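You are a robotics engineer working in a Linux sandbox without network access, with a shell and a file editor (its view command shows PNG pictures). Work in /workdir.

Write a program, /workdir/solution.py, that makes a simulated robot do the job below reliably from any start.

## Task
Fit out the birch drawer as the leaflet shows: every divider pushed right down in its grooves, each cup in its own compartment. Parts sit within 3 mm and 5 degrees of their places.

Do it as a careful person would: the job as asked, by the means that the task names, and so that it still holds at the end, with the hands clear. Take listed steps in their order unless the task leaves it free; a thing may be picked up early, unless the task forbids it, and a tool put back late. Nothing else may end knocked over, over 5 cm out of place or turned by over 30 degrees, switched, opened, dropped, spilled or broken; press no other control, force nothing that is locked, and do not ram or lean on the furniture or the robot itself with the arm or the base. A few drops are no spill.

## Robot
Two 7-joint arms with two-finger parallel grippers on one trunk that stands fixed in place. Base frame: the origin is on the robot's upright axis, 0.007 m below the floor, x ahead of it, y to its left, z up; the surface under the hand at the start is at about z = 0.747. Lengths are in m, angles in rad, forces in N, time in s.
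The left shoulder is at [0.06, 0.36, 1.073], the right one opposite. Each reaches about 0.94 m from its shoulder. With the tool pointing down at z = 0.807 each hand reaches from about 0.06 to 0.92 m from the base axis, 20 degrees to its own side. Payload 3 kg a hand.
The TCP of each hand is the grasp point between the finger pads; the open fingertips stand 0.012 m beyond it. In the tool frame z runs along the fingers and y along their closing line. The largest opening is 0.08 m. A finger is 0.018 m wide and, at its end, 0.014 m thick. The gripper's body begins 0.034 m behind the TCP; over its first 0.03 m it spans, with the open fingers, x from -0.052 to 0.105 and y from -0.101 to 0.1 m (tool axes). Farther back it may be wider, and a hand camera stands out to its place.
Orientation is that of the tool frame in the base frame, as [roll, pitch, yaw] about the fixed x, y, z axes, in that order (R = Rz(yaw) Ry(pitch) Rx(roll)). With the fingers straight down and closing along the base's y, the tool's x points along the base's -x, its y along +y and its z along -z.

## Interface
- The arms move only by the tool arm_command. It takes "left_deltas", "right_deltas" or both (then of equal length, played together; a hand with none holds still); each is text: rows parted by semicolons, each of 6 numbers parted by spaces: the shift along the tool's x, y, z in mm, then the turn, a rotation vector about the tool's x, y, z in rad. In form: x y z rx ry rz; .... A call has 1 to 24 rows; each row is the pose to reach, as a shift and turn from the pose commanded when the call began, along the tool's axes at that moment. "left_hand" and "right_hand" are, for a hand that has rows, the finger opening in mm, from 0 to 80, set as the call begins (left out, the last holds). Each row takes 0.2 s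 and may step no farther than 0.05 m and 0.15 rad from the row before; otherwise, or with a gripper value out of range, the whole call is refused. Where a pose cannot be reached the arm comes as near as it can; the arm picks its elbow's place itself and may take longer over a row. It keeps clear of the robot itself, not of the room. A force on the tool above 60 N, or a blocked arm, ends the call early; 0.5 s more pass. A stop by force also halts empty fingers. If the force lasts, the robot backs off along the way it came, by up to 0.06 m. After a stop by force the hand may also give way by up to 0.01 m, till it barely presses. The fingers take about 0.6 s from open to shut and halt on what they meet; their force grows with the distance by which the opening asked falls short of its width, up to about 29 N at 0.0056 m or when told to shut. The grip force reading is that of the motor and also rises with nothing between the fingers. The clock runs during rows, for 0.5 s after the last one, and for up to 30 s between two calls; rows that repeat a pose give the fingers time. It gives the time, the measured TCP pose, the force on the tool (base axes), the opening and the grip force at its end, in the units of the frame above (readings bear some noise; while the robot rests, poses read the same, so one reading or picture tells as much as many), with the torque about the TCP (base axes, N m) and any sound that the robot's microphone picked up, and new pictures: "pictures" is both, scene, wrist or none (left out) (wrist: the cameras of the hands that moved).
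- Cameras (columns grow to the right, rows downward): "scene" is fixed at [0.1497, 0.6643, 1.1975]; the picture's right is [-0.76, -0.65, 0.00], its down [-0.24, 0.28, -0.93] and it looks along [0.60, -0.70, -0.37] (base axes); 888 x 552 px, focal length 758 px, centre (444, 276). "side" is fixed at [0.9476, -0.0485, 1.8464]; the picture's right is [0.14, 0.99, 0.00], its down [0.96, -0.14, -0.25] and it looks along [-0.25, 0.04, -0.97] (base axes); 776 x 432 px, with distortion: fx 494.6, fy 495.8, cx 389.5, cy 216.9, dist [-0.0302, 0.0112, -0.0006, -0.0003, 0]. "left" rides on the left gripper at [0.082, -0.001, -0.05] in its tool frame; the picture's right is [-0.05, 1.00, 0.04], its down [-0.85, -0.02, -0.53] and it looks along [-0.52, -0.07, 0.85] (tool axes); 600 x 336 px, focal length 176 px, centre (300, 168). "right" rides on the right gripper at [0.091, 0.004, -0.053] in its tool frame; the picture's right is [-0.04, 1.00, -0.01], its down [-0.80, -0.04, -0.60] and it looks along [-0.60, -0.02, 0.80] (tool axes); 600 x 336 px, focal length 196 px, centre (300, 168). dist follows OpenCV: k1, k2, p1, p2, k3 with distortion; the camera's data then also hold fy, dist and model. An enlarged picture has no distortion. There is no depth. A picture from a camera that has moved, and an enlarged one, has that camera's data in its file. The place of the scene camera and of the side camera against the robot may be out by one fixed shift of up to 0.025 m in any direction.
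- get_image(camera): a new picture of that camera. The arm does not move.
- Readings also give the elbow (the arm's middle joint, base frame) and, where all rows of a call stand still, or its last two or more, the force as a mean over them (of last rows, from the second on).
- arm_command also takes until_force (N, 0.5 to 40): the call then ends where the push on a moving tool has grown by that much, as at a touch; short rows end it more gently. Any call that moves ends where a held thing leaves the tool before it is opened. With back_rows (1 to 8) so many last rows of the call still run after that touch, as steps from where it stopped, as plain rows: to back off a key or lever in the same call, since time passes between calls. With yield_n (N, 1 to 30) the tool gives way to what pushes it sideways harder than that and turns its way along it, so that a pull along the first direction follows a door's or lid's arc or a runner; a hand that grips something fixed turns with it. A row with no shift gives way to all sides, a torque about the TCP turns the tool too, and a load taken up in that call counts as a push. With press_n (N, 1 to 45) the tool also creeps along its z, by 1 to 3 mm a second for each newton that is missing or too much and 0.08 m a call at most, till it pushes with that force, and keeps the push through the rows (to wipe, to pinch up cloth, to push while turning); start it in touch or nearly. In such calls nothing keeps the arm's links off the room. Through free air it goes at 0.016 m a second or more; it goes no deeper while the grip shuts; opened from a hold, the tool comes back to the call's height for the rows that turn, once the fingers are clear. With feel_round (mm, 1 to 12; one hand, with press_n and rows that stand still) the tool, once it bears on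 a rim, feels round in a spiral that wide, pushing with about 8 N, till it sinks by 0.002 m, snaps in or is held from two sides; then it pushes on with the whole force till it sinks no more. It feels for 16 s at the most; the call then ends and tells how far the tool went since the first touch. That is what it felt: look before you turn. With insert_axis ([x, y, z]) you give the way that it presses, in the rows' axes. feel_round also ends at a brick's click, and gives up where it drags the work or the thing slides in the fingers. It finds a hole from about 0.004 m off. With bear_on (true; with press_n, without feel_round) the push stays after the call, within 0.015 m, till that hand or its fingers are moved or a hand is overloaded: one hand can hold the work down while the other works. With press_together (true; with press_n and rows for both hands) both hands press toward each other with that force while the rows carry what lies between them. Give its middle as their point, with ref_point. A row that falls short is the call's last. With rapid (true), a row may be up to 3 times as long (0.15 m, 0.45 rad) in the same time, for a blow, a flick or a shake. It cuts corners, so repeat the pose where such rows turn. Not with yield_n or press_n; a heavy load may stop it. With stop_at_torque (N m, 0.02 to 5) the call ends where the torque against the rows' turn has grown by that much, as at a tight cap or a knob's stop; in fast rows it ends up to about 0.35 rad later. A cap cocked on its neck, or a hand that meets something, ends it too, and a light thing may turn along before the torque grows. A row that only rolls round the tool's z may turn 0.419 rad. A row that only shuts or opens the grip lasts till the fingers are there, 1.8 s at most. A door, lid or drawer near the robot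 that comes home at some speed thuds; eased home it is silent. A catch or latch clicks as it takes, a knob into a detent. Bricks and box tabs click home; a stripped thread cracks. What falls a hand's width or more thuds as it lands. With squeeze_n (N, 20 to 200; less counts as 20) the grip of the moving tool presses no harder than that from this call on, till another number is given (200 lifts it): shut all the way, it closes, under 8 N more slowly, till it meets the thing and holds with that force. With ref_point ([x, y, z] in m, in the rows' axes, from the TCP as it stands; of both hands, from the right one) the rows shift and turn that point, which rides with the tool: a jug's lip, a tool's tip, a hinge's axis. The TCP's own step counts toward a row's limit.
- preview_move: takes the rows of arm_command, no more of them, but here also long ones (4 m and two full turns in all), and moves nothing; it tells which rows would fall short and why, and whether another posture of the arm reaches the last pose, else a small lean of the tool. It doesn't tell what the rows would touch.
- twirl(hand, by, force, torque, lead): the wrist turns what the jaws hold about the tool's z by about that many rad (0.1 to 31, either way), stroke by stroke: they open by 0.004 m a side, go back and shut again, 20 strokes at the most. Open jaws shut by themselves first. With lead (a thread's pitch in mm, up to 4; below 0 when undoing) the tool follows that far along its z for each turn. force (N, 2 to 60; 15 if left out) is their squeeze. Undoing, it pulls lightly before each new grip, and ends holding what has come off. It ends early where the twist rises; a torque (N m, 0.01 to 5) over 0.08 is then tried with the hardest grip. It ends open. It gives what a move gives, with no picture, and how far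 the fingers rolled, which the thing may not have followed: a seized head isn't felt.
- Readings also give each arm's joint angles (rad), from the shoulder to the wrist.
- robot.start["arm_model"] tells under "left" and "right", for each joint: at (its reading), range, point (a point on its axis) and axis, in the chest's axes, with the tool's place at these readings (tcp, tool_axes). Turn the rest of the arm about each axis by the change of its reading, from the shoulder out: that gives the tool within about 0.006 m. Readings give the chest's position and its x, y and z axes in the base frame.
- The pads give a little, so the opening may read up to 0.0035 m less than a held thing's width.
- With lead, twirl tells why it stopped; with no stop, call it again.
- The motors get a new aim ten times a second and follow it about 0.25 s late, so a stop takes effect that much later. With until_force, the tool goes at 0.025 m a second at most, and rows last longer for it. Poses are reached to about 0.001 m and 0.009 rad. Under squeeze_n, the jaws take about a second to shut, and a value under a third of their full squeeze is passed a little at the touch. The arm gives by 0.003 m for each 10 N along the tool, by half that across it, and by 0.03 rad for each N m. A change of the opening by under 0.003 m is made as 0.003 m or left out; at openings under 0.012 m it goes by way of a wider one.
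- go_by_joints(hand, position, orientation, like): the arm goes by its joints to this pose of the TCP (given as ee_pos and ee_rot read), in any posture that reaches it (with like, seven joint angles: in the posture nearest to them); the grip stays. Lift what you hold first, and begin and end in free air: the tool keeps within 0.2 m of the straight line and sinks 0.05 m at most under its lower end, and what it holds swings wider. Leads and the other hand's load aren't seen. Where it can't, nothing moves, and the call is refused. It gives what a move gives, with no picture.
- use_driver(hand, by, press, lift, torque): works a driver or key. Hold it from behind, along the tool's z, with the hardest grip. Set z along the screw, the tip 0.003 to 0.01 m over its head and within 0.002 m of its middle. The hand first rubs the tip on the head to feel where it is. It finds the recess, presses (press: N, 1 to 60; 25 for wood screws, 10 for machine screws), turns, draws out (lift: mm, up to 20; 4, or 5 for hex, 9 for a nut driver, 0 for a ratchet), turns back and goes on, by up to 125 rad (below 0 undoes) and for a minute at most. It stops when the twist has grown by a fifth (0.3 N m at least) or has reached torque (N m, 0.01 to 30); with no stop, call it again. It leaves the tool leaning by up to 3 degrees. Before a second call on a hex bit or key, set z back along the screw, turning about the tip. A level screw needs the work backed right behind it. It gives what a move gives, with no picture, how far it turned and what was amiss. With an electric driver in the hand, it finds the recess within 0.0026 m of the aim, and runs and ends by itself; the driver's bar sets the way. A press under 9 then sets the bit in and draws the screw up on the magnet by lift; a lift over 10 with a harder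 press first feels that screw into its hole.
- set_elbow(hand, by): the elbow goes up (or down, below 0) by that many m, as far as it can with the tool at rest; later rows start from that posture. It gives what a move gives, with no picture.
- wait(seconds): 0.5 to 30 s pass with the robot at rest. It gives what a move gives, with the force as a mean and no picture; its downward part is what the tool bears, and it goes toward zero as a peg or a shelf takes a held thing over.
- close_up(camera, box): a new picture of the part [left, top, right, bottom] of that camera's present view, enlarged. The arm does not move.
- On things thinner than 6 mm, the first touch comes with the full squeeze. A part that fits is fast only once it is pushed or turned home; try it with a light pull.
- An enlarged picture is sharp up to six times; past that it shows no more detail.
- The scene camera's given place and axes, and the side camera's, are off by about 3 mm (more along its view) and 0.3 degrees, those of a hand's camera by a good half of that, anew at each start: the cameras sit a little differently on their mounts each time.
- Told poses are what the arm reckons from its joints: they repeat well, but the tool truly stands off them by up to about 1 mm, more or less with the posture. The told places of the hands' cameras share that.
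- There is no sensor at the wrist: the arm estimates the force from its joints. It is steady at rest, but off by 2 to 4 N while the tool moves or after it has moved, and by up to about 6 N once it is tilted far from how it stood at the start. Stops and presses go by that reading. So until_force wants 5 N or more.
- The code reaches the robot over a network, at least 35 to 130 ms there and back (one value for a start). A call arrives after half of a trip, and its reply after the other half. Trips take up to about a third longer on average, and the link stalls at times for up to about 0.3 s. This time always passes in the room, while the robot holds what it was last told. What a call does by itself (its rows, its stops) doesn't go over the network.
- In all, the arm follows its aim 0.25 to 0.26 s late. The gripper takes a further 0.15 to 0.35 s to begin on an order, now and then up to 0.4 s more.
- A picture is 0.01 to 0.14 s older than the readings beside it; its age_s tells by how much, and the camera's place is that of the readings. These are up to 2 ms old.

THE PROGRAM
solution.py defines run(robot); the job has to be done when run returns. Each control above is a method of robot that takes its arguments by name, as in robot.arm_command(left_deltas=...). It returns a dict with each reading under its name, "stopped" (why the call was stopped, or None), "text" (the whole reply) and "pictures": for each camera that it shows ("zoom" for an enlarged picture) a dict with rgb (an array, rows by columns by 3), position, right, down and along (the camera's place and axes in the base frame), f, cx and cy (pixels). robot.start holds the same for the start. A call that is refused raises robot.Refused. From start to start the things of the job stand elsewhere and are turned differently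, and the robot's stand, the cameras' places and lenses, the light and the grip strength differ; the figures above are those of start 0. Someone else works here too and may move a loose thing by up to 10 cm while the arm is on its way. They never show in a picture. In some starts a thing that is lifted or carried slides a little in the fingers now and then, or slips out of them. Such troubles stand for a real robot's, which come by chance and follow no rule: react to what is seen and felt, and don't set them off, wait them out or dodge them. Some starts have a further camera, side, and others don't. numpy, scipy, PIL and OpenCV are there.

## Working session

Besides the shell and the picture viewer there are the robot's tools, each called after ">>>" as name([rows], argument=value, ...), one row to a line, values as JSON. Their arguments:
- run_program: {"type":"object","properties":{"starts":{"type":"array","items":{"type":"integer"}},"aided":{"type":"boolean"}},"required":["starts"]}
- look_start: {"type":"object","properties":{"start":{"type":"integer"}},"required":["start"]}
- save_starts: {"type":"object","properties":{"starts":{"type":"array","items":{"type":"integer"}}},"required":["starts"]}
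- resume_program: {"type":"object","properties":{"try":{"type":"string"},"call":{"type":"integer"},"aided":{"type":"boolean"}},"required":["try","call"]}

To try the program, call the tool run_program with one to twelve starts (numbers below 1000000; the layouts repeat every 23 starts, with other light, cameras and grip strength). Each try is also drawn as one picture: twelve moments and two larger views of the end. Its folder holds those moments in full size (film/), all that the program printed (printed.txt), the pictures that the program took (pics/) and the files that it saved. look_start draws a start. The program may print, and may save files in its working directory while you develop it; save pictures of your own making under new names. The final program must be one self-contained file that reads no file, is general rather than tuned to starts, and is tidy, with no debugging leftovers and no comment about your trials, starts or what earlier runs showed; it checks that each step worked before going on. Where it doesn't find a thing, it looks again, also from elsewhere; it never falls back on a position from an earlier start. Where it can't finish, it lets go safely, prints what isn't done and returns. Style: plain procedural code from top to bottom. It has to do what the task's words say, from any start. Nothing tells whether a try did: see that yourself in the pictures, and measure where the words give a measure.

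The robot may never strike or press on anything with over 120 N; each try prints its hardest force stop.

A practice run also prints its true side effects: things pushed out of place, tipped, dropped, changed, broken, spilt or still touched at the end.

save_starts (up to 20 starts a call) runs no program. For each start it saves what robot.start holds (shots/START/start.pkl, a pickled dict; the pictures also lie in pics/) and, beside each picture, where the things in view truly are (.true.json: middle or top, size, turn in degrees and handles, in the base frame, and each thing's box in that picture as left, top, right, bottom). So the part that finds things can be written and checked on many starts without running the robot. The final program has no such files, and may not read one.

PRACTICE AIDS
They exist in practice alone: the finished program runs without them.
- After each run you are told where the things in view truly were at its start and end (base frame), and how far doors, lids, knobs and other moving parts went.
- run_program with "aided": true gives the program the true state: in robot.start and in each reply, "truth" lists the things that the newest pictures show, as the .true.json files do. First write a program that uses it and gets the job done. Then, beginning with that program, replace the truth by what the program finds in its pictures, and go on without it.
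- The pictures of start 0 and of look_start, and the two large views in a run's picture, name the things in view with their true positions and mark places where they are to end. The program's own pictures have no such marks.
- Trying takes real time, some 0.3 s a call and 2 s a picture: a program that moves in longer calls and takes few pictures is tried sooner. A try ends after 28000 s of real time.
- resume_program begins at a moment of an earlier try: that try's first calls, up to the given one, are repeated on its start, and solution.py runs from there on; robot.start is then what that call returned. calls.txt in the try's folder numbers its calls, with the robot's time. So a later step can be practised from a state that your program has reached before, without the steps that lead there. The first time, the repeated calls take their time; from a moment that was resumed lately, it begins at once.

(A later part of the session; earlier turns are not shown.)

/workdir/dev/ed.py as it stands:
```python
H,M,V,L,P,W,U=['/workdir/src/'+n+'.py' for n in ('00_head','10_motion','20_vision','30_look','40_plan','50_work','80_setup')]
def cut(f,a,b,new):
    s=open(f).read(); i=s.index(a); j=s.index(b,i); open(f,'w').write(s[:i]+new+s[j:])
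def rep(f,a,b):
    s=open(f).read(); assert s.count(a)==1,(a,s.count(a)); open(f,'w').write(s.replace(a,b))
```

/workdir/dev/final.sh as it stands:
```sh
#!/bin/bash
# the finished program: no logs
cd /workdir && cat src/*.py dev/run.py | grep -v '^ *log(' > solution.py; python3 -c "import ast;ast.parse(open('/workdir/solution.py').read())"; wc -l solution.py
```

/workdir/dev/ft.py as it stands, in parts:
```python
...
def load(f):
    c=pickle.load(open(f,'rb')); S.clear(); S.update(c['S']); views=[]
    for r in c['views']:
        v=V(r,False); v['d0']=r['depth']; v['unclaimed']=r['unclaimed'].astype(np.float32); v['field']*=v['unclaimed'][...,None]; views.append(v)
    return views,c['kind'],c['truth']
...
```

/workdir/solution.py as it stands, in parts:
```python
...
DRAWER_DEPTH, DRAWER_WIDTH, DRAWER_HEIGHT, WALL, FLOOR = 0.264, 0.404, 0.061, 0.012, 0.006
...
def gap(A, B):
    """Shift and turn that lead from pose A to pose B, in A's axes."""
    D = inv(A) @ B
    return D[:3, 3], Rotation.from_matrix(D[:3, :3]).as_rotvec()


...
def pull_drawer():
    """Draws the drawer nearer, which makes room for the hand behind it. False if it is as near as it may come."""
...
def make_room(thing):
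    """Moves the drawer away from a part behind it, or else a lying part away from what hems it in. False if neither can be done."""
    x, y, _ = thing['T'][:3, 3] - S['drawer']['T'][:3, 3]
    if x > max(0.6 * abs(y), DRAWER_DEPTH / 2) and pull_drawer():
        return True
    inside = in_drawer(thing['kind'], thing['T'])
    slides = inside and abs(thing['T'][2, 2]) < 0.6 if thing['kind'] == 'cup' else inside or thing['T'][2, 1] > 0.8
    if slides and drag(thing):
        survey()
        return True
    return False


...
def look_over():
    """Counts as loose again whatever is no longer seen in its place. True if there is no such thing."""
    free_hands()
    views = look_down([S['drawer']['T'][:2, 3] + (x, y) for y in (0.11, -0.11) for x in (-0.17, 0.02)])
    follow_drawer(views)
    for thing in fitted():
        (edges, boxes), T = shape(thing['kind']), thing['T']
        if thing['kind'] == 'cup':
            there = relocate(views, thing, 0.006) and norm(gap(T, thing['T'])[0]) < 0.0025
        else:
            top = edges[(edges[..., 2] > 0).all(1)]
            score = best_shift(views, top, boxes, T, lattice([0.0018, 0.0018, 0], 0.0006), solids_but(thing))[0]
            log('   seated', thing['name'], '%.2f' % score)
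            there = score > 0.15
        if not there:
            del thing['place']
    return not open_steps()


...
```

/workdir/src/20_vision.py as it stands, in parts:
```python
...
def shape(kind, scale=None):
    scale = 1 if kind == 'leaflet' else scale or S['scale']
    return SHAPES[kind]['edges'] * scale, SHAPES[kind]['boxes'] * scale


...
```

```bash
cd /workdir; cat > /tmp/e5.py <<'E'
exec(open('/workdir/dev/ed.py').read())
rep(W,"norm(gap(T, thing['T'])[0]) < 0.0025","norm(gap(T, thing['T'])[0]) < 0.004")
rep(W,"if x > max(0.6 * abs(y), DRAWER_DEPTH / 2) and pull_drawer():","if max(0.6 * abs(y), DRAWER_DEPTH / 2) < x < 0.34 and pull_drawer():")
E
python3 /tmp/e5.py; bash dev/final.sh; python3 dev/lint.py | grep -v "unused local"; cp solution.py old/final_071.py; rm -rf old/src_071; cp -r src old/src_071; cp dev/run.py old/src_071/run.txt; grep -n "log(\|truth\|open(" solution.py | grep -v "np.log"; tail -75 solution.py
```

```text
1923 solution.py
unused globals {'run'}
max line 152
            set_fingers(hand, 0.02)
        park(hand)


def look_over():
    """Counts as loose again whatever is no longer seen in its place. True if there is no such thing."""
    free_hands()
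    views = look_down([S['drawer']['T'][:2, 3] + (x, y) for y in (0.11, -0.11) for x in (-0.17, 0.02)])
    follow_drawer(views)
    for thing in fitted():
        (edges, boxes), T = shape(thing['kind']), thing['T']
        if thing['kind'] == 'cup':
            there = relocate(views, thing, 0.006) and norm(gap(T, thing['T'])[0]) < 0.004
        else:
            top = edges[(edges[..., 2] > 0).all(1)]
            score = best_shift(views, top, boxes, T, lattice([0.0018, 0.0018, 0], 0.0006), solids_but(thing))[0]
            there = score > 0.15
        if not there:
            del thing['place']
    return not open_steps()


def do_step():
    """Fits the next part, puts the drawer back if it had to be moved for that, and after the last part looks the work over."""
    count, setbacks, name = len(fitted()), 0, open_steps()[0][0]
    for _ in range(20):
        try:
            if len(fitted()) <= count:
                bring(*open_steps()[0])
            elif norm(slid()) > 0.02:
                slide_drawer(-slid())
            elif open_steps() or look_over():
                return
        except Setback as setback:
            setbacks += 1
            if setbacks > 7:
                break
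            print('%s: %s; looking again.' % (name, setback))
            free_hands()
            survey()
    raise Stuck('the %s could not be fitted' % name)


def set_up(robot):
    start = robot.start
    chest = pose(start['chest position'], np.array(start['chest axes']).T)
    S.clear()
    S.update(robot=robot, reading=start, shoulder={}, aim={}, trust={}, overloads={}, camera={}, things=[], failed=[], empty=[], dragged=[],
             hues={}, typical={}, table=TABLE, scale=1, random=np.random.default_rng(0), home=np.zeros(3), wall=np.array([0, 1, 0, 10]))
    for hand in HANDS:
        picture = start['pictures'][hand]
        mount = inv(tool(hand)) @ eye_of(picture)
        S['camera'][hand] = {'told': mount, 'mount': mount, 'f': picture['f'], 'size': np.array(picture['rgb'].shape[1::-1], float),
                             'centre': np.array([picture['cx'], picture['cy']])}
        S['shoulder'][hand] = carry(chest, start['arm_model'][hand]['point'][0])
        S['aim'][hand], S['trust'][hand], S['overloads'][hand] = tool(hand), 2, 0


def run(robot):
    set_up(robot)
    try:
        for hand in HANDS:
            come_in(hand)
            calibrate(hand)
        wide = find_drawer()
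        find_wall()
        survey(wide)
        while open_steps():
            do_step()
    except (Stuck, robot.Refused) as trouble:
        print('Stopped: %s. Not done: %s.' % (trouble, ', '.join(step[0] for step in open_steps()) or 'the last check'))
    try:
        free_hands()
    except (Stuck, robot.Refused) as trouble:
        print('The hands are not clear: %s.' % trouble)
```

>>> run_program(starts=[323,324,325,326,327,328,329,330,331,333,334,335])

```text
start 323: the program ran to its end; ended at 1176 s after 631 calls; force stops 0; side effects: none; picture: runs/071_start323/film.png
truly, at the start (base frame, m): birch drawer middle [0.692, -0.081, 0.772], turned -101.0 degrees; long drawer rail middle [0.9, -0.135, 0.77], turned 90.0 degrees; grooved divider middle [0.757, 0.333, 0.77], turned 165.0 degrees; grooved divider middle [0.745, 0.286, 0.77], turned 165.0 degrees; grooved divider middle [0.732, 0.239, 0.77], turned 165.0 degrees; grooved divider middle [0.719, 0.193, 0.77], turned 165.0 degrees; short divider middle [0.538, -0.353, 0.77], turned -100.0 degrees; short divider middle [0.585, -0.344, 0.77], turned -101.0 degrees; short divider middle [0.63, -0.353, 0.77], turned -101.0 degrees; short divider middle [0.674, -0.362, 0.77], turned -101.0 degrees; short divider middle [0.718, -0.371, 0.77], turned -101.0 degrees; short divider middle [0.759, -0.392, 0.77], turned -101.0 degrees; short divider middle [0.807, -0.388, 0.77], turned -101.0 degrees; white organizer cup middle [0.885, -0.509, 0.773], turned -124.0 degrees; blue organizer cup middle [0.756, -0.498, 0.773], turned -47.0 degrees; red organizer cup middle [0.639, -0.481, 0.773], turned -141.0 degrees
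truly, at the end (base frame, m): birch drawer middle [0.688, -0.075, 0.772], turned -99.0 degrees; long drawer rail middle [0.738, -0.084, 0.77], turned 81.0 degrees; grooved divider middle [0.628, -0.193, 0.77], turned 171.0 degrees; grooved divider middle [0.641, -0.111, 0.77], turned 171.0 degrees; grooved divider middle [0.655, -0.028, 0.77], turned 171.0 degrees; grooved divider middle [0.668, 0.055, 0.77], turned 171.0 degrees; short divider middle [0.801, 0.033, 0.77], turned -9.0 degrees; short divider middle [0.787, -0.049, 0.77], turned 171.0 degrees; short divider middle [0.773, -0.132, 0.77], turned 171.0 degrees; short divider middle [0.674, 0.097, 0.77], turned -98.0 degrees; short divider middle [0.704, 0.008, 0.77], turned -99.0 degrees; short divider middle [0.592, -0.144, 0.77], turned -99.0 degrees; short divider middle [0.62, -0.235, 0.77], turned -100.0 degrees; white organizer cup middle [0.806, 0.075, 0.779], turned 45.0 degrees; blue organizer cup middle [0.792, -0.008, 0.779], turned 40.0 degrees; red organizer cup middle [0.779, -0.091, 0.779], turned -117.0 degrees
blue cup: the fingers missed the part; looking again.

start 324: the program ran to its end; ended at 1215 s after 688 calls; force stops 0; side effects: none; picture: runs/071_start324/film.png
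truly, at the start (base frame, m): birch drawer middle [0.63, -0.035, 0.775], turned -91.0 degrees; long drawer rail middle [0.873, 0.006, 0.773], turned 88.0 degrees; grooved divider middle [0.705, 0.36, 0.773], turned 155.0 degrees; grooved divider middle [0.686, 0.319, 0.773], turned 155.0 degrees; grooved divider middle [0.668, 0.278, 0.773], turned -25.0 degrees; grooved divider middle [0.649, 0.237, 0.773], turned -25.0 degrees; short divider middle [0.551, -0.33, 0.773], turned -94.0 degrees; short divider middle [0.593, -0.333, 0.773], turned -94.0 degrees; short divider middle [0.634, -0.34, 0.773], turned -94.0 degrees; short divider middle [0.677, -0.338, 0.773], turned -94.0 degrees; short divider middle [0.719, -0.34, 0.773], turned -94.0 degrees; short divider middle [0.761, -0.337, 0.773], turned -94.0 degrees; short divider middle [0.803, -0.346, 0.773], turned -94.0 degrees; white organizer cup middle [0.648, -0.429, 0.775], turned -104.0 degrees; blue organizer cup middle [0.731, -0.498, 0.775], turned 107.0 degrees; red organizer cup middle [0.862, -0.449, 0.775], turned -101.0 degrees
truly, at the end (base frame, m): birch drawer middle [0.631, -0.034, 0.775], turned -92.0 degrees; long drawer rail middle [0.678, -0.035, 0.773], turned 88.0 degrees; grooved divider middle [0.589, -0.15, 0.773], turned 178.0 degrees; grooved divider middle [0.592, -0.072, 0.773], turned 178.0 degrees; grooved divider middle [0.594, 0.006, 0.773], turned -2.0 degrees; grooved divider middle [0.597, 0.085, 0.773], turned -2.0 degrees; short divider middle [0.721, 0.081, 0.773], turned 178.0 degrees; short divider middle [0.718, 0.002, 0.773], turned 178.0 degrees; short divider middle [0.716, -0.076, 0.773], turned 178.0 degrees; short divider middle [0.597, 0.123, 0.773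], turned 89.0 degrees; short divider middle [0.636, 0.046, 0.773], turned -92.0 degrees; short divider middle [0.551, -0.109, 0.773], turned -92.0 degrees; short divider middle [0.587, -0.189, 0.773], turned -93.0 degrees; white organizer cup middle [0.722, 0.119, 0.781], turned -44.0 degrees; blue organizer cup middle [0.718, 0.041, 0.781], turned 169.0 degrees; red organizer cup middle [0.716, -0.037, 0.781], turned -151.0 degrees
cross divider: the part did not come up; looking again.

start 325: the program ran to its end; ended at 910 s after 483 calls; force stops 0; side effects: none; picture: runs/071_start325/film.png
truly, at the start (base frame, m): birch drawer middle [0.667, -0.056, 0.765], turned 89.0 degrees; long drawer rail middle [0.86, 0.047, 0.763], turned 93.0 degrees; grooved divider middle [0.653, 0.315, 0.763], turned 178.0 degrees; grooved divider middle [0.652, 0.272, 0.763], turned 178.0 degrees; grooved divider middle [0.651, 0.228, 0.763], turned 178.0 degrees; grooved divider middle [0.649, 0.185, 0.763], turned 178.0 degrees; short divider middle [0.531, -0.316, 0.763], turned -92.0 degrees; short divider middle [0.573, -0.31, 0.763], turned -92.0 degrees; short divider middle [0.614, -0.303, 0.763], turned -92.0 degrees; short divider middle [0.653, -0.313, 0.763], turned -92.0 degrees; short divider middle [0.694, -0.315, 0.763], turned -92.0 degrees; short divider middle [0.735, -0.323, 0.763], turned -91.0 degrees; short divider middle [0.775, -0.318, 0.763], turned -92.0 degrees; white organizer cup middle [0.765, -0.447, 0.766], turned -123.0 degrees; blue organizer cup middle [0.891, -0.329, 0.766], turned 24.0 degrees; red organizer cup middle [0.604, -0.437, 0.766], turned -91.0 degrees
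truly, at the end (base frame, m): birch drawer middle [0.667, -0.057, 0.765], turned 89.0 degrees; long drawer rail middle [0.622, -0.056, 0.763], turned 89.0 degrees; grooved divider middle [0.707, 0.056, 0.763], turned 179.0 degrees; grooved divider middle [0.706, -0.02, 0.763], turned 179.0 degrees; grooved divider middle [0.705, -0.095, 0.763], turned 179.0 degrees; grooved divider middle [0.704, -0.17, 0.763], turned -1.0 degrees; short divider middle [0.583, -0.168, 0.763], turned 178.0 degrees; short divider middle [0.583, -0.093, 0.763], turned 179.0 degrees; short divider middle [0.584, -0.018, 0.763], turned 178.0 degrees; short divider middle [0.703, -0.208, 0.763], turned -92.0 degrees; short divider middle [0.666, -0.131, 0.763], turned -91.0 degrees; short divider middle [0.745, 0.018, 0.763], turned -91.0 degrees; short divider middle [0.707, 0.094, 0.763], turned -91.0 degrees; white organizer cup middle [0.582, -0.205, 0.771], turned -106.0 degrees; blue organizer cup middle [0.583, -0.13, 0.771], turned 29.0 degrees; red organizer cup middle [0.584, -0.056, 0.771], turned -49.0 degrees

start 326: the program ran to its end; ended at 881 s after 477 calls; force stops 0; side effects: none; picture: runs/071_start326/film.png
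truly, at the start (base frame, m): birch drawer middle [0.668, -0.221, 0.768], turned -94.0 degrees; long drawer rail middle [0.856, -0.26, 0.766], turned 81.0 degrees; grooved divider middle [0.848, 0.181, 0.766], turned 154.0 degrees; grooved divider middle [0.829, 0.14, 0.766], turned 154.0 degrees; grooved divider middle [0.816, 0.097, 0.766], turned 155.0 degrees; grooved divider middle [0.79, 0.059, 0.766], turned 154.0 degrees; short divider middle [0.536, -0.476, 0.766], turned -104.0 degrees; short divider middle [0.578, -0.479, 0.766], turned -102.0 degrees; short divider middle [0.617, -0.496, 0.766], turned -104.0 degrees; short divider middle [0.658, -0.507, 0.766], turned -104.0 degrees; short divider middle [0.699, -0.517, 0.766], turned -104.0 degrees; short divider middle [0.739, -0.528, 0.766], turned -104.0 degrees; short divider middle [0.779, -0.541, 0.766], turned -106.0 degrees; white organizer cup middle [0.842, -0.599, 0.769], turned -78.0 degrees; blue organizer cup middle [0.646, -0.656, 0.769], turned -162.0 degrees; red organizer cup middle [0.516, -0.569, 0.769], turned -23.0 degrees
truly, at the end (base frame, m): birch drawer middle [0.665, -0.221, 0.768], turned -94.0 degrees; long drawer rail middle [0.712, -0.224, 0.766], turned 86.0 degrees; grooved divider middle [0.618, -0.334, 0.766], turned -4.0 degrees; grooved divider middle [0.624, -0.257, 0.766], turned 176.0 degrees; grooved divider middle [0.63, -0.179, 0.766], turned 176.0 degrees; grooved divider middle [0.635, -0.101, 0.766], turned 176.0 degrees; short divider middle [0.76, -0.111, 0.766], turned 176.0 degrees; short divider middle [0.753, -0.189, 0.766], turned 176.0 degrees; short divider middle [0.747, -0.267, 0.766], turned 175.0 degrees; short divider middle [0.638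, -0.062, 0.766], turned -94.0 degrees; short divider middle [0.673, -0.142, 0.766], turned -94.0 degrees; short divider middle [0.581, -0.291, 0.766], turned -94.0 degrees; short divider middle [0.615, -0.373, 0.766], turned -95.0 degrees; white organizer cup middle [0.762, -0.072, 0.775], turned 37.0 degrees; blue organizer cup middle [0.756, -0.149, 0.775], turned -105.0 degrees; red organizer cup middle [0.75, -0.227, 0.775], turned 16.0 degrees

start 327: the program ran to its end; ended at 962 s after 512 calls; force stops 0; side effects: none; picture: runs/071_start327/film.png
truly, at the start (base frame, m): birch drawer middle [0.7, -0.107, 0.773], turned -95.0 degrees; long drawer rail middle [0.871, -0.131, 0.771], turned 88.0 degrees; grooved divider middle [0.792, 0.325, 0.771], turned 156.0 degrees; grooved divider middle [0.782, 0.284, 0.771], turned 156.0 degrees; grooved divider middle [0.764, 0.246, 0.771], turned 156.0 degrees; grooved divider middle [0.747, 0.207, 0.771], turned 156.0 degrees; short divider middle [0.578, -0.351, 0.771], turned -95.0 degrees; short divider middle [0.617, -0.355, 0.771], turned -95.0 degrees; short divider middle [0.657, -0.369, 0.771], turned -95.0 degrees; short divider middle [0.696, -0.362, 0.771], turned -95.0 degrees; short divider middle [0.735, -0.365, 0.771], turned -95.0 degrees; short divider middle [0.774, -0.369, 0.771], turned -95.0 degrees; short divider middle [0.813, -0.373, 0.771], turned -95.0 degrees; white organizer cup middle [0.568, -0.466, 0.773], turned -83.0 degrees; blue organizer cup middle [0.85, -0.571, 0.773], turned -155.0 degrees; red organizer cup middle [0.741, -0.49, 0.773], turned -115.0 degrees
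truly, at the end (base frame, m): birch drawer middle [0.701, -0.1, 0.773], turned -96.0 degrees; long drawer rail middle [0.745, -0.105, 0.771], turned 84.0 degrees; grooved divider middle [0.654, -0.205, 0.771], turned 174.0 degrees; grooved divider middle [0.661, -0.133, 0.771], turned 174.0 degrees; grooved divider middle [0.669, -0.06, 0.771], turned 174.0 degrees; grooved divider middle [0.676, 0.013, 0.772], turned 174.0 degrees; short divider middle [0.785, -0.072, 0.771], turned 175.0 degrees; short divider middle [0.777, -0.145, 0.771], turned 175.0 degrees; short divider middle [0.68, 0.049, 0.771], turned -96.0 degrees; short divider middle [0.71, -0.028, 0.771], turned -96.0 degrees; short divider middle [0.792, 0.0, 0.771], turned -5.0 degrees; short divider middle [0.62, -0.165, 0.771], turned -96.0 degrees; short divider middle [0.65, -0.241, 0.771], turned -97.0 degrees; white organizer cup middle [0.795, 0.035, 0.779], turned 76.0 degrees; blue organizer cup middle [0.788, -0.037, 0.779], turned -109.0 degrees; red organizer cup middle [0.78, -0.109, 0.779], turned -74.0 degrees

start 328: the program ran to its end; ended at 1173 s after 631 calls; force stops 0; side effects: none; picture: runs/071_start328/film.png
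truly, at the start (base frame, m): birch drawer middle [0.617, 0.023, 0.775], turned -87.0 degrees; long drawer rail middle [0.84, -0.038, 0.773], turned 100.0 degrees; grooved divider middle [0.718, 0.416, 0.773], turned 138.0 degrees; grooved divider middle [0.698, 0.373, 0.773], turned 139.0 degrees; grooved divider middle [0.657, 0.349, 0.773], turned 138.0 degrees; grooved divider middle [0.627, 0.315, 0.773], turned 138.0 degrees; short divider middle [0.532, -0.289, 0.773], turned -93.0 degrees; short divider middle [0.574, -0.291, 0.773], turned -93.0 degrees; short divider middle [0.616, -0.293, 0.773], turned -93.0 degrees; short divider middle [0.658, -0.295, 0.773], turned -93.0 degrees; short divider middle [0.7, -0.297, 0.773], turned -93.0 degrees; short divider middle [0.743, -0.299, 0.773], turned -93.0 degrees; short divider middle [0.785, -0.301, 0.773], turned -93.0 degrees; white organizer cup middle [0.752, -0.402, 0.775], turned -91.0 degrees; blue organizer cup middle [0.622, -0.419, 0.775], turned 13.0 degrees; red organizer cup middle [0.912, -0.404, 0.775], turned -82.0 degrees
truly, at the end (base frame, m): birch drawer middle [0.613, 0.023, 0.775], turned -88.0 degrees; long drawer rail middle [0.661, 0.025, 0.773], turned 92.0 degrees; grooved divider middle [0.58, -0.096, 0.773], turned -178.0 degrees; grooved divider middle [0.576, -0.017, 0.773], turned -178.0 degrees; grooved divider middle [0.573, 0.061, 0.773], turned -178.0 degrees; grooved divider middle [0.57, 0.139, 0.773], turned -178.0 degrees; short divider middle [0.695, 0.145, 0.773], turned -177.0 degrees; short divider middle [0.697, 0.066, 0.773], turned -177.0 degrees; short divider middle [0.701, -0.012, 0.773], turned -177.0 degrees; short divider middle [0.568, 0.179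, 0.773], turned -86.0 degrees; short divider middle [0.612, 0.103, 0.773], turned -88.0 degrees; short divider middle [0.538, -0.057, 0.773], turned -87.0 degrees; short divider middle [0.581, -0.135, 0.773], turned -89.0 degrees; white organizer cup middle [0.692, 0.183, 0.781], turned -17.0 degrees; blue organizer cup middle [0.696, 0.105, 0.781], turned 105.0 degrees; red organizer cup middle [0.699, 0.028, 0.781], turned -55.0 degrees
white cup: the fingers missed the part; looking again.

start 329: the program ran to its end; ended at 905 s after 473 calls; force stops 0; side effects: none; picture: runs/071_start329/film.png
truly, at the start (base frame, m): birch drawer middle [0.644, 0.011, 0.779], turned 100.0 degrees; long drawer rail middle [0.88, -0.02, 0.777], turned 84.0 degrees; grooved divider middle [0.738, 0.433, 0.777], turned 164.0 degrees; grooved divider middle [0.726, 0.392, 0.777], turned 164.0 degrees; grooved divider middle [0.714, 0.35, 0.777], turned 164.0 degrees; grooved divider middle [0.703, 0.308, 0.777], turned 164.0 degrees; short divider middle [0.606, -0.283, 0.777], turned -91.0 degrees; short divider middle [0.646, -0.284, 0.777], turned -91.0 degrees; short divider middle [0.687, -0.284, 0.777], turned -91.0 degrees; short divider middle [0.727, -0.285, 0.777], turned -91.0 degrees; short divider middle [0.767, -0.292, 0.777], turned -93.0 degrees; short divider middle [0.807, -0.286, 0.777], turned -91.0 degrees; short divider middle [0.848, -0.287, 0.777], turned -91.0 degrees; white organizer cup middle [0.783, -0.445, 0.779], turned -82.0 degrees; blue organizer cup middle [0.509, -0.278, 0.779], turned 130.0 degrees; red organizer cup middle [0.92, -0.357, 0.779], turned -57.0 degrees
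truly, at the end (base frame, m): birch drawer middle [0.645, 0.011, 0.779], turned 100.0 degrees; long drawer rail middle [0.601, 0.004, 0.777], turned 100.0 degrees; grooved divider middle [0.663, 0.129, 0.777], turned -170.0 degrees; grooved divider middle [0.676, 0.055, 0.777], turned -170.0 degrees; grooved divider middle [0.688, -0.019, 0.777], turned -170.0 degrees; grooved divider middle [0.702, -0.092, 0.777], turned -170.0 degrees; short divider middle [0.583, -0.114, 0.777], turned -170.0 degrees; short divider middle [0.57, -0.04, 0.777], turned -170.0 degrees; short divider middle [0.557, 0.034, 0.777], turned -170.0 degrees; short divider middle [0.709, -0.129, 0.777], turned -79.0 degrees; short divider middle [0.657, -0.061, 0.777], turned -80.0 degrees; short divider middle [0.707, 0.099, 0.777], turned -80.0 degrees; short divider middle [0.656, 0.166, 0.777], turned -79.0 degrees; white organizer cup middle [0.59, -0.15, 0.785], turned -56.0 degrees; blue organizer cup middle [0.576, -0.077, 0.785], turned 141.0 degrees; red organizer cup middle [0.563, -0.002, 0.785], turned -5.0 degrees

start 330: the program ran to its end; ended at 923 s after 495 calls; force stops 0; side effects: none; picture: runs/071_start330/film.png
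truly, at the start (base frame, m): birch drawer middle [0.666, -0.002, 0.774], turned -98.0 degrees; long drawer rail middle [0.887, -0.006, 0.772], turned 79.0 degrees; grooved divider middle [0.833, 0.423, 0.772], turned 163.0 degrees; grooved divider middle [0.818, 0.377, 0.772], turned 163.0 degrees; grooved divider middle [0.804, 0.331, 0.772], turned 163.0 degrees; grooved divider middle [0.79, 0.286, 0.772], turned 163.0 degrees; short divider middle [0.568, -0.271, 0.772], turned -99.0 degrees; short divider middle [0.612, -0.277, 0.772], turned -99.0 degrees; short divider middle [0.657, -0.284, 0.772], turned -99.0 degrees; short divider middle [0.699, -0.298, 0.772], turned -99.0 degrees; short divider middle [0.745, -0.297, 0.772], turned -99.0 degrees; short divider middle [0.788, -0.314, 0.772], turned -97.0 degrees; short divider middle [0.834, -0.314, 0.772], turned -97.0 degrees; white organizer cup middle [0.942, -0.386, 0.774], turned -118.0 degrees; blue organizer cup middle [0.732, -0.391, 0.774], turned -128.0 degrees; red organizer cup middle [0.567, -0.411, 0.774], turned 6.0 degrees
truly, at the end (base frame, m): birch drawer middle [0.666, 0.0, 0.774], turned -98.0 degrees; long drawer rail middle [0.716, -0.006, 0.772], turned 82.0 degrees; grooved divider middle [0.608, -0.118, 0.772], turned 172.0 degrees; grooved divider middle [0.619, -0.035, 0.772], turned 172.0 degrees; grooved divider middle [0.631, 0.047, 0.772], turned 172.0 degrees; grooved divider middle [0.643, 0.129, 0.772], turned 172.0 degrees; short divider middle [0.774, 0.111, 0.772], turned -9.0 degrees; short divider middle [0.763, 0.029, 0.772], turned 172.0 degrees; short divider middle [0.75, -0.054, 0.772], turned 172.0 degrees; short divider middle [0.648, 0.17, 0.772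], turned -98.0 degrees; short divider middle [0.679, 0.083, 0.772], turned -98.0 degrees; short divider middle [0.571, -0.07, 0.772], turned -98.0 degrees; short divider middle [0.602, -0.158, 0.772], turned -98.0 degrees; white organizer cup middle [0.78, 0.151, 0.781], turned -96.0 degrees; blue organizer cup middle [0.767, 0.07, 0.781], turned -74.0 degrees; red organizer cup middle [0.756, -0.013, 0.781], turned 60.0 degrees

start 331: the program ran to its end; ended at 906 s after 496 calls; force stops 0; side effects: none; picture: runs/071_start331/film.png
truly, at the start (base frame, m): birch drawer middle [0.666, -0.055, 0.777], turned -90.0 degrees; long drawer rail middle [0.878, -0.012, 0.775], turned 94.0 degrees; grooved divider middle [0.679, 0.34, 0.775], turned 142.0 degrees; grooved divider middle [0.65, 0.303, 0.775], turned 142.0 degrees; grooved divider middle [0.621, 0.267, 0.775], turned 142.0 degrees; grooved divider middle [0.592, 0.23, 0.775], turned 142.0 degrees; short divider middle [0.58, -0.34, 0.775], turned -90.0 degrees; short divider middle [0.624, -0.34, 0.775], turned -90.0 degrees; short divider middle [0.668, -0.339, 0.775], turned -90.0 degrees; short divider middle [0.711, -0.339, 0.775], turned -90.0 degrees; short divider middle [0.756, -0.347, 0.775], turned -90.0 degrees; short divider middle [0.798, -0.338, 0.775], turned -90.0 degrees; short divider middle [0.842, -0.338, 0.775], turned -90.0 degrees; white organizer cup middle [0.745, -0.435, 0.778], turned -93.0 degrees; blue organizer cup middle [0.637, -0.476, 0.778], turned -40.0 degrees; red organizer cup middle [0.955, -0.438, 0.778], turned -64.0 degrees
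truly, at the end (base frame, m): birch drawer middle [0.667, -0.055, 0.777], turned -90.0 degrees; long drawer rail middle [0.716, -0.054, 0.775], turned 90.0 degrees; grooved divider middle [0.626, -0.176, 0.775], turned -180.0 degrees; grooved divider middle [0.627, -0.095, 0.775], turned -180.0 degrees; grooved divider middle [0.627, -0.014, 0.775], turned -180.0 degrees; grooved divider middle [0.627, 0.067, 0.775], turned -180.0 degrees; short divider middle [0.757, 0.067, 0.775], turned 180.0 degrees; short divider middle [0.756, -0.015, 0.775], turned 179.0 degrees; short divider middle [0.755, -0.096, 0.775], turned 179.0 degrees; short divider middle [0.627, 0.107, 0.775], turned -90.0 degrees; short divider middle [0.669, 0.027, 0.775], turned -90.0 degrees; short divider middle [0.585, -0.134, 0.775], turned -91.0 degrees; short divider middle [0.626, -0.216, 0.775], turned -91.0 degrees; white organizer cup middle [0.756, 0.106, 0.784], turned -30.0 degrees; blue organizer cup middle [0.757, 0.026, 0.784], turned -68.0 degrees; red organizer cup middle [0.755, -0.055, 0.784], turned 174.0 degrees

start 333: the program ran to its end; ended at 1266 s after 670 calls; force stops 0; side effects: none; picture: runs/071_start333/film.png
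truly, at the start (base frame, m): birch drawer middle [0.706, 0.026, 0.779], turned -96.0 degrees; long drawer rail middle [0.913, 0.08, 0.777], turned 77.0 degrees; grooved divider middle [0.693, 0.471, 0.777], turned 173.0 degrees; grooved divider middle [0.687, 0.424, 0.777], turned 173.0 degrees; grooved divider middle [0.681, 0.376, 0.777], turned 173.0 degrees; grooved divider middle [0.675, 0.329, 0.777], turned 173.0 degrees; short divider middle [0.579, -0.249, 0.777], turned -95.0 degrees; short divider middle [0.622, -0.256, 0.777], turned -94.0 degrees; short divider middle [0.668, -0.257, 0.777], turned -95.0 degrees; short divider middle [0.712, -0.261, 0.777], turned -95.0 degrees; short divider middle [0.757, -0.265, 0.777], turned -95.0 degrees; short divider middle [0.801, -0.28, 0.777], turned -96.0 degrees; short divider middle [0.846, -0.273, 0.777], turned -95.0 degrees; white organizer cup middle [0.868, -0.378, 0.78], turned -92.0 degrees; blue organizer cup middle [0.712, -0.382, 0.78], turned -167.0 degrees; red organizer cup middle [0.632, -0.348, 0.78], turned -102.0 degrees
truly, at the end (base frame, m): birch drawer middle [0.701, 0.027, 0.779], turned -96.0 degrees; long drawer rail middle [0.752, 0.021, 0.777], turned 84.0 degrees; grooved divider middle [0.648, -0.093, 0.777], turned 174.0 degrees; grooved divider middle [0.657, -0.01, 0.777], turned 174.0 degrees; grooved divider middle [0.666, 0.072, 0.777], turned 174.0 degrees; grooved divider middle [0.675, 0.155, 0.777], turned 174.0 degrees; short divider middle [0.806, 0.14, 0.777], turned -6.0 degrees; short divider middle [0.797, 0.058, 0.777], turned -6.0 degrees; short divider middle [0.789, -0.025, 0.777], turned 175.0 degrees; short divider middle [0.679, 0.196, 0.777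], turned -96.0 degrees; short divider middle [0.713, 0.109, 0.777], turned 84.0 degrees; short divider middle [0.61, -0.046, 0.777], turned -96.0 degrees; short divider middle [0.643, -0.133, 0.777], turned -97.0 degrees; white organizer cup middle [0.811, 0.182, 0.786], turned -114.0 degrees; blue organizer cup middle [0.801, 0.099, 0.786], turned -53.0 degrees; red organizer cup middle [0.792, 0.017, 0.786], turned -110.0 degrees
rail: the arm could not go on; looking again.

start 334: the program ran to its end; ended at 969 s after 519 calls; force stops 0; side effects: none; picture: runs/071_start334/film.png
truly, at the start (base frame, m): birch drawer middle [0.657, -0.179, 0.774], turned -105.0 degrees; long drawer rail middle [0.867, -0.23, 0.772], turned 68.0 degrees; grooved divider middle [0.793, 0.251, 0.772], turned 134.0 degrees; grooved divider middle [0.759, 0.218, 0.772], turned 134.0 degrees; grooved divider middle [0.724, 0.185, 0.772], turned 134.0 degrees; grooved divider middle [0.69, 0.151, 0.772], turned -45.0 degrees; short divider middle [0.503, -0.447, 0.772], turned -102.0 degrees; short divider middle [0.547, -0.45, 0.772], turned -101.0 degrees; short divider middle [0.591, -0.459, 0.772], turned -101.0 degrees; short divider middle [0.634, -0.468, 0.772], turned -101.0 degrees; short divider middle [0.679, -0.467, 0.772], turned -102.0 degrees; short divider middle [0.722, -0.486, 0.772], turned -101.0 degrees; short divider middle [0.766, -0.494, 0.772], turned -101.0 degrees; white organizer cup middle [0.507, -0.581, 0.775], turned -85.0 degrees; blue organizer cup middle [0.889, -0.564, 0.775], turned -128.0 degrees; red organizer cup middle [0.717, -0.598, 0.775], turned -66.0 degrees
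truly, at the end (base frame, m): birch drawer middle [0.657, -0.179, 0.774], turned -105.0 degrees; long drawer rail middle [0.706, -0.193, 0.772], turned 75.0 degrees; grooved divider middle [0.587, -0.29, 0.772], turned 165.0 degrees; grooved divider middle [0.607, -0.209, 0.772], turned 165.0 degrees; grooved divider middle [0.628, -0.129, 0.772], turned 165.0 degrees; grooved divider middle [0.649, -0.049, 0.772], turned -15.0 degrees; short divider middle [0.778, -0.082, 0.772], turned 166.0 degrees; short divider middle [0.756, -0.162, 0.772], turned 166.0 degrees; short divider middle [0.736, -0.243, 0.772], turned 166.0 degrees; short divider middle [0.659, -0.008, 0.772], turned -104.0 degrees; short divider middle [0.68, -0.099, 0.772], turned -105.0 degrees; short divider middle [0.556, -0.238, 0.772], turned -104.0 degrees; short divider middle [0.575, -0.33, 0.772], turned -105.0 degrees; white organizer cup middle [0.788, -0.042, 0.781], turned 49.0 degrees; blue organizer cup middle [0.766, -0.123, 0.781], turned -83.0 degrees; red organizer cup middle [0.746, -0.202, 0.781], turned -36.0 degrees
cross divider: the arm could not go on; looking again.

start 335: the program ran to its end; ended at 974 s after 506 calls; force stops 0; side effects: none; picture: runs/071_start335/film.png
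truly, at the start (base frame, m): birch drawer middle [0.608, 0.078, 0.764], turned -83.0 degrees; long drawer rail middle [0.816, 0.124, 0.762], turned 93.0 degrees; grooved divider middle [0.649, 0.531, 0.762], turned -175.0 degrees; grooved divider middle [0.653, 0.485, 0.762], turned -175.0 degrees; grooved divider middle [0.657, 0.439, 0.762], turned -175.0 degrees; grooved divider middle [0.661, 0.393, 0.762], turned -175.0 degrees; short divider middle [0.572, -0.206, 0.762], turned -92.0 degrees; short divider middle [0.616, -0.208, 0.762], turned -92.0 degrees; short divider middle [0.659, -0.209, 0.762], turned -92.0 degrees; short divider middle [0.702, -0.21, 0.762], turned -92.0 degrees; short divider middle [0.744, -0.215, 0.762], turned -92.0 degrees; short divider middle [0.789, -0.213, 0.762], turned -92.0 degrees; short divider middle [0.832, -0.214, 0.762], turned -92.0 degrees; white organizer cup middle [0.556, -0.318, 0.765], turned -85.0 degrees; blue organizer cup middle [0.924, -0.18, 0.765], turned 86.0 degrees; red organizer cup middle [0.753, -0.306, 0.765], turned -94.0 degrees
truly, at the end (base frame, m): birch drawer middle [0.608, 0.078, 0.764], turned -83.0 degrees; long drawer rail middle [0.657, 0.084, 0.762], turned 97.0 degrees; grooved divider middle [0.554, 0.193, 0.762], turned -173.0 degrees; grooved divider middle [0.564, 0.113, 0.762], turned -173.0 degrees; grooved divider middle [0.574, 0.033, 0.762], turned -173.0 degrees; grooved divider middle [0.584, -0.047, 0.762], turned -173.0 degrees; short divider middle [0.682, 0.208, 0.762], turned 7.0 degrees; short divider middle [0.692, 0.129, 0.762], turned -173.0 degrees; short divider middle [0.702, 0.049, 0.762], turned -173.0 degrees; short divider middle [0.549, 0.233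, 0.762], turned -82.0 degrees; short divider middle [0.6, 0.158, 0.762], turned -83.0 degrees; short divider middle [0.538, -0.012, 0.762], turned -83.0 degrees; short divider middle [0.589, -0.086, 0.762], turned -84.0 degrees; white organizer cup middle [0.676, 0.248, 0.771], turned -4.0 degrees; blue organizer cup middle [0.686, 0.169, 0.771], turned -163.0 degrees; red organizer cup middle [0.696, 0.088, 0.771], turned -26.0 degrees
```

```bash
cd /workdir; ls runs/071_start324; grep -B8 -A2 "fingers missed" runs/070_start314/printed.txt | sed 's/  */ /g' | cut -c1-200; for s in 323 324 328 333 334; do echo == $s; grep -i -n "left the tool\|thud\|stopped" runs/071_start$s/calls.txt | grep -v "changed by as much" | cut -c1-220 | head -4; done; sed -n 100,103p runs/071_start324/calls.txt | cut -c1-300
```

```text
calls.txt
film
film.png
pics
printed.txt
solution.py
[490] cup [-0.23 0.64 -1.09 -0.84 0.13 2.22]
[493] relocate cup [ 0.78 0.41 0.03 -0.01 -0. -0. ] 0.89
[495] drawer [-0.06 0.14 0.08 0.25 -0.49 -0.24] 0.93
[495] relocate cup [ 0.6 0.4 0.01 -0.01 -0. -0. ] 0.88
[495] cup off [0.7 0.14]
[495] red cup direct right cost 0.6 span 4 [ 0. 28.87 63.23] pitch -0.00 roll 0.00
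[499] relocate cup [ 0.08 -0.17 0. -0. -0. -0. ] 0.90
[501] shut 0.0 0.1
red cup: the fingers missed the part; looking again.
[503] SETBACK [('red organizer cup', [0.499, -0.351, 0.773], -70.0, 0)]
[532] follow [-0.1 -0.43 0.05 -2.58 -3.39 -0.68]
== 323
== 324
== 328
== 333
== 334
100 204.7 s arm_command
101 205.5 s arm_command
102 205.6 s close_up
103 208.8 s arm_command
```

View /workdir/runs/071_start333/film.png

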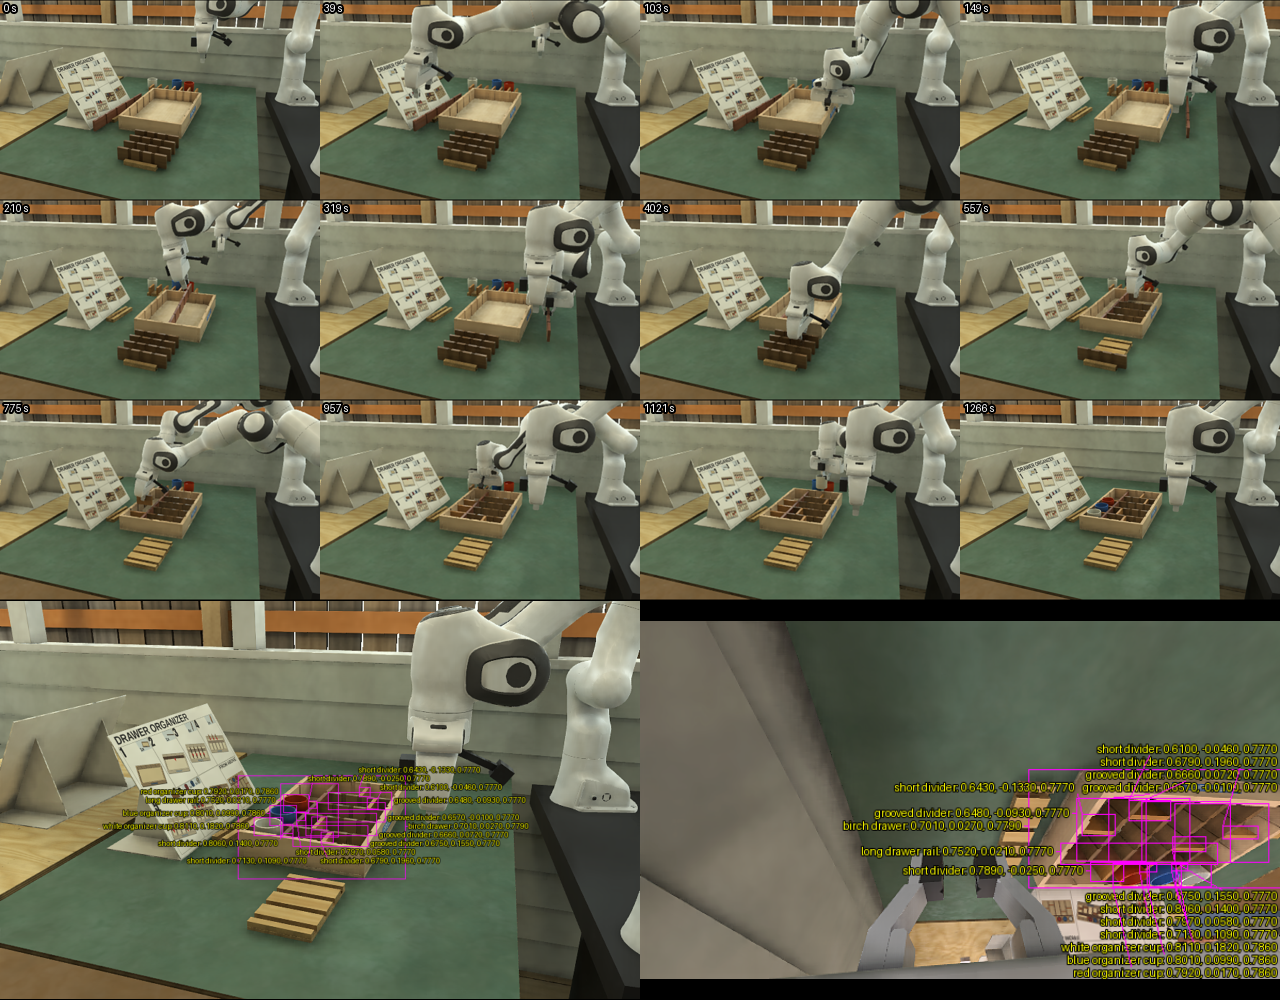

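```bash
cd /workdir; cat > dev/c14.py <<'E'
import numpy as np
from scipy.optimize import linear_sum_assignment as lsa
D={323:(-99,"688 -75 738 -84 628 -193 641 -111 655 -28 668 55 801 33 787 -49 773 -132 674 97 704 8 592 -144 620 -235 806 75 792 -8 779 -91"),
324:(-92,"631 -34 678 -35 589 -150 592 -72 594 6 597 85 721 81 718 2 716 -76 597 123 636 46 551 -109 587 -189 722 119 718 41 716 -37"),
325:(89,"667 -57 622 -56 707 56 706 -20 705 -95 704 -170 583 -168 583 -93 584 -18 703 -208 666 -131 745 18 707 94 582 -205 583 -130 584 -56"),
326:(-94,"665 -221 712 -224 618 -334 624 -257 630 -179 635 -101 760 -111 753 -189 747 -267 638 -62 673 -142 581 -291 615 -373 762 -72 756 -149 750 -227"),
327:(-96,"701 -100 745 -105 654 -205 661 -133 669 -60 676 13 785 -72 777 -145 680 49 710 -28 792 0 620 -165 650 -241 795 35 788 -37 780 -109"),
328:(-88,"613 23 661 25 580 -96 576 -17 573 61 570 139 695 145 697 66 701 -12 568 179 612 103 538 -57 581 -135 692 183 696 105 699 28"),
329:(100,"645 11 601 4 663 129 676 55 688 -19 702 -92 583 -114 570 -40 557 34 709 -129 657 -61 707 99 656 166 590 -150 576 -77 563 -2"),
330:(-98,"666 0 716 -6 608 -118 619 -35 631 47 643 129 774 111 763 29 750 -54 648 170 679 83 571 -70 602 -158 780 151 767 70 756 -13"),
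331:(-90,"667 -55 716 -54 626 -176 627 -95 627 -14 627 67 757 67 756 -15 755 -96 627 107 669 27 585 -134 626 -216 756 106 757 26 755 -55"),
333:(-96,"701 27 752 21 648 -93 657 -10 666 72 675 155 806 140 797 58 789 -25 679 196 713 109 610 -46 643 -133 811 182 801 99 792 17"),
334:(-105,"657 -179 706 -193 587 -290 607 -209 628 -129 649 -49 778 -82 756 -162 736 -243 659 -8 680 -99 556 -238 575 -330 788 -42 766 -123 746 -202"),
335:(-83,"608 78 657 84 554 193 564 113 574 33 584 -47 682 208 692 129 702 49 549 233 600 158 538 -12 589 -86 676 248 686 169 696 88")}
N=np.array([0,47]+[-39+78j*k for k in(1.5,.5,-.5,-1.5)]+[86+78j*k for k in(1.5,.5,-.5)]+[-39+40*r+78j*k for r,k in((0,2),(1,1),(-1,-1),(0,-2))]+[86+78j*k for k in(2,1,0)])
for s,(yaw,t) in D.items():
    p=np.array(t.split(),float); p=p[::2]+1j*p[1::2]; g=p[0]+N*np.exp(1j*np.radians(yaw+90))
    p[:13]=p[:13][lsa(abs(g[:13,None]-p[None,:13]))[1]]
    a,b=np.linalg.lstsq(np.c_[N[:13],np.ones(13)],p[:13],rcond=None)[0]; e=abs(p-p[0]-a*N)
    print(s,'scale %.3f dividers max %.1f cups'%(abs(a),e[1:13].max()),e[13:].round(1))
E
python3 dev/c14.py; ls runs/071_start334/film; ls runs/071_start334/pics | head -8; python3 - <<'E'
import cv2,glob,numpy as np
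ims=[]
for s in (323,325,326,329,331,335):
    f=sorted(glob.glob('/workdir/runs/071_start%d/film/*'%s))[0]; im=cv2.imread(f); h,w=im.shape[:2]
    ims.append(cv2.resize(im[int(.15*h):int(.75*h),int(.02*w):int(.55*w)],(620,440),interpolation=cv2.INTER_CUBIC))
cv2.imwrite('/workdir/dev/a5.png',np.vstack([np.hstack(ims[:3]),np.hstack(ims[3:])]))
E
```

```text
323 scale 1.075 dividers max 2.0 cups [0.7 1.2 1.1]
324 scale 1.001 dividers max 2.5 cups [0.3 1.5 1.1]
325 scale 0.967 dividers max 1.7 cups [1.8 1.3 0.2]
326 scale 0.997 dividers max 1.8 cups [0.7 1.2 0.8]
327 scale 0.934 dividers max 0.7 cups [2.  1.3 1.1]
328 scale 1.004 dividers max 2.1 cups [0.8 0.2 1.5]
329 scale 0.962 dividers max 2.0 cups [1.2 0.8 1.6]
330 scale 1.064 dividers max 1.1 cups [0.6 1.3 0.7]
331 scale 1.036 dividers max 1.4 cups [0.9 0.8 1.2]
333 scale 1.061 dividers max 2.0 cups [1.3 0.4 0.3]
334 scale 1.065 dividers max 1.8 cups [0.9 1.4 0.4]
335 scale 1.031 dividers max 1.2 cups [0.6 0.3 0.9]
00_0s.png
01_45s.png
02_74s.png
03_139s.png
04_178s.png
05_250s.png
06_311s.png
07_433s.png
08_541s.png
09_743s.png
10_874s.png
11_969s.png
000_left.json
000_left.png
000_right.json
000_right.png
000_scene.json
000_scene.png
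000_side.json
000_side.png
```

View /workdir/dev/a5.png

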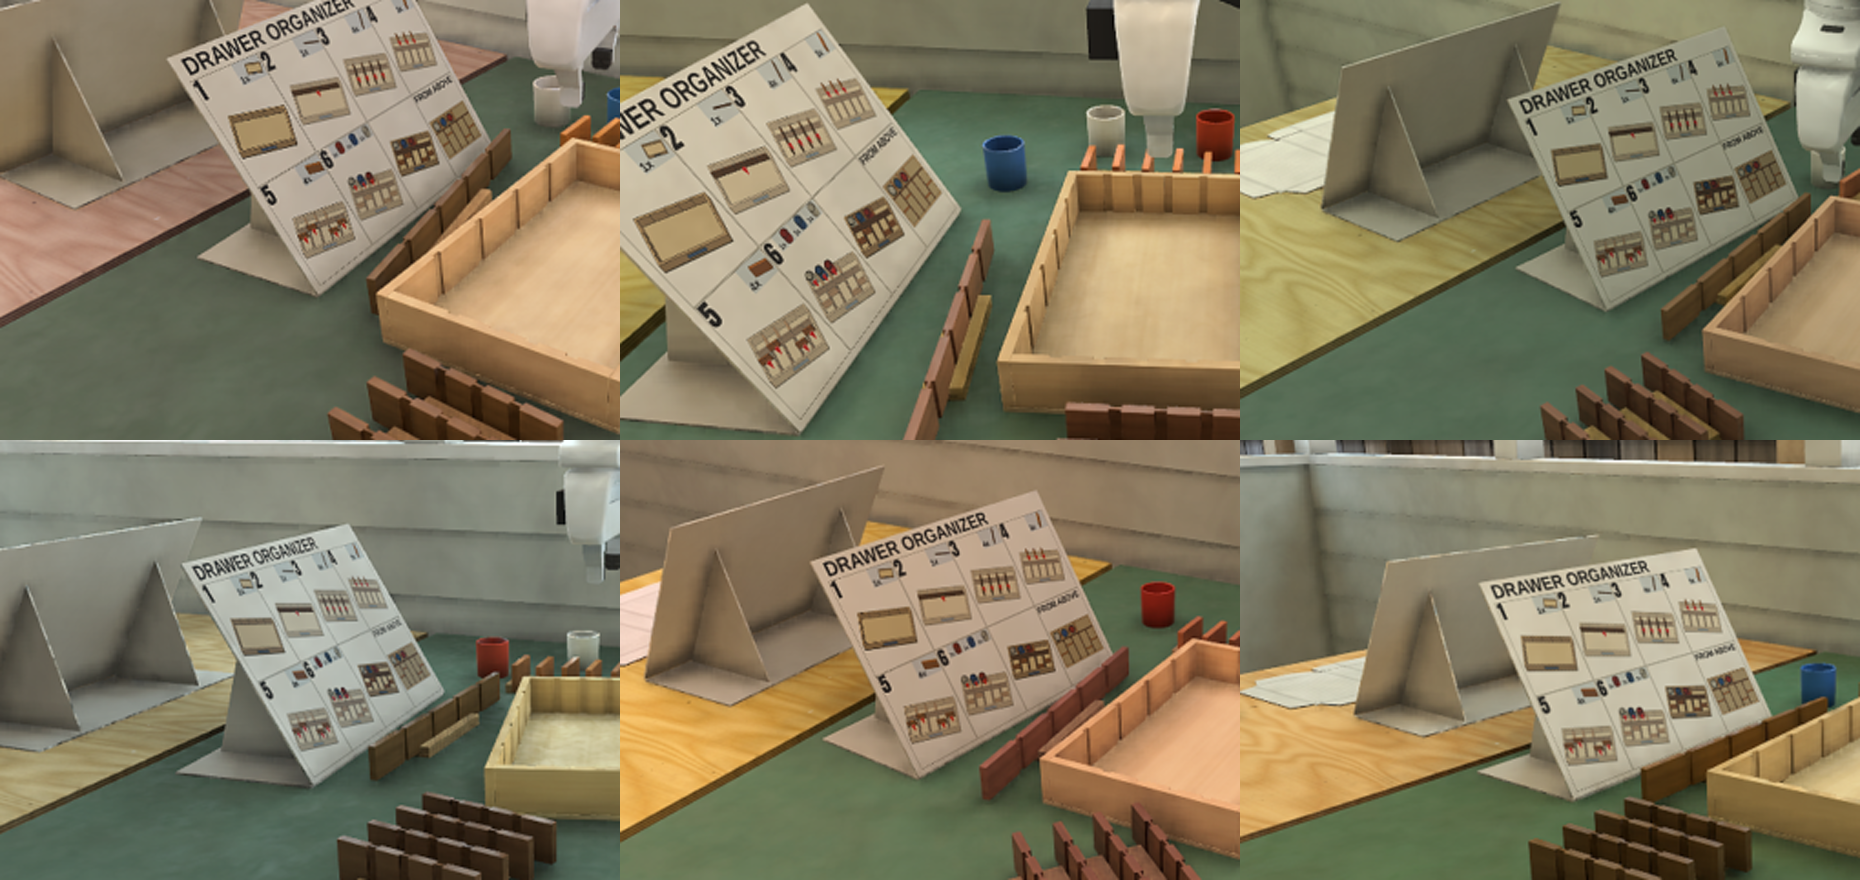

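```bash
cd /workdir; python3 - <<'E'
import glob,json,re,os,cv2,numpy as np
rows=[]
for s in (323,324,328,333,334):
    fs=sorted(f for f in glob.glob('/workdir/runs/071_start%d/pics/*.json'%s) if 'true' not in f and not os.path.basename(f).startswith('000'))
    js=[json.load(open(f)) for f in fs]
    key=[k for k in js[0] if 'pos' in k][0]
    z=np.array([j[key][2] for j in js]); high=z>1.0
    runs=[i for i in range(22,len(z)-9) if high[i:i+9].sum()>=7 and high[i] and not high[i-1] and not high[i-2]]
    print(s,len(fs),runs[:3],[os.path.basename(fs[i]) for i in runs[:3]])
    if runs:
        i=runs[0]; pick=[i-2,i-1,i+1,i+7,i+10]
        row=[cv2.resize(cv2.imread(fs[k].replace('.json','.png')),(380,213)) for k in pick]
        cv2.putText(row[0],str(s),(5,25),0,0.8,(0,255,255),2); rows.append(np.hstack(row))
cv2.imwrite('/workdir/dev/a6.png',np.vstack(rows))
E
```

```text
323 141 [99] ['575_zoom.json']
324 133 [67] ['484_zoom.json']
328 149 [90] ['500_zoom.json']
333 143 [23] ['101_zoom.json']
334 111 [72] ['418_zoom.json']
```

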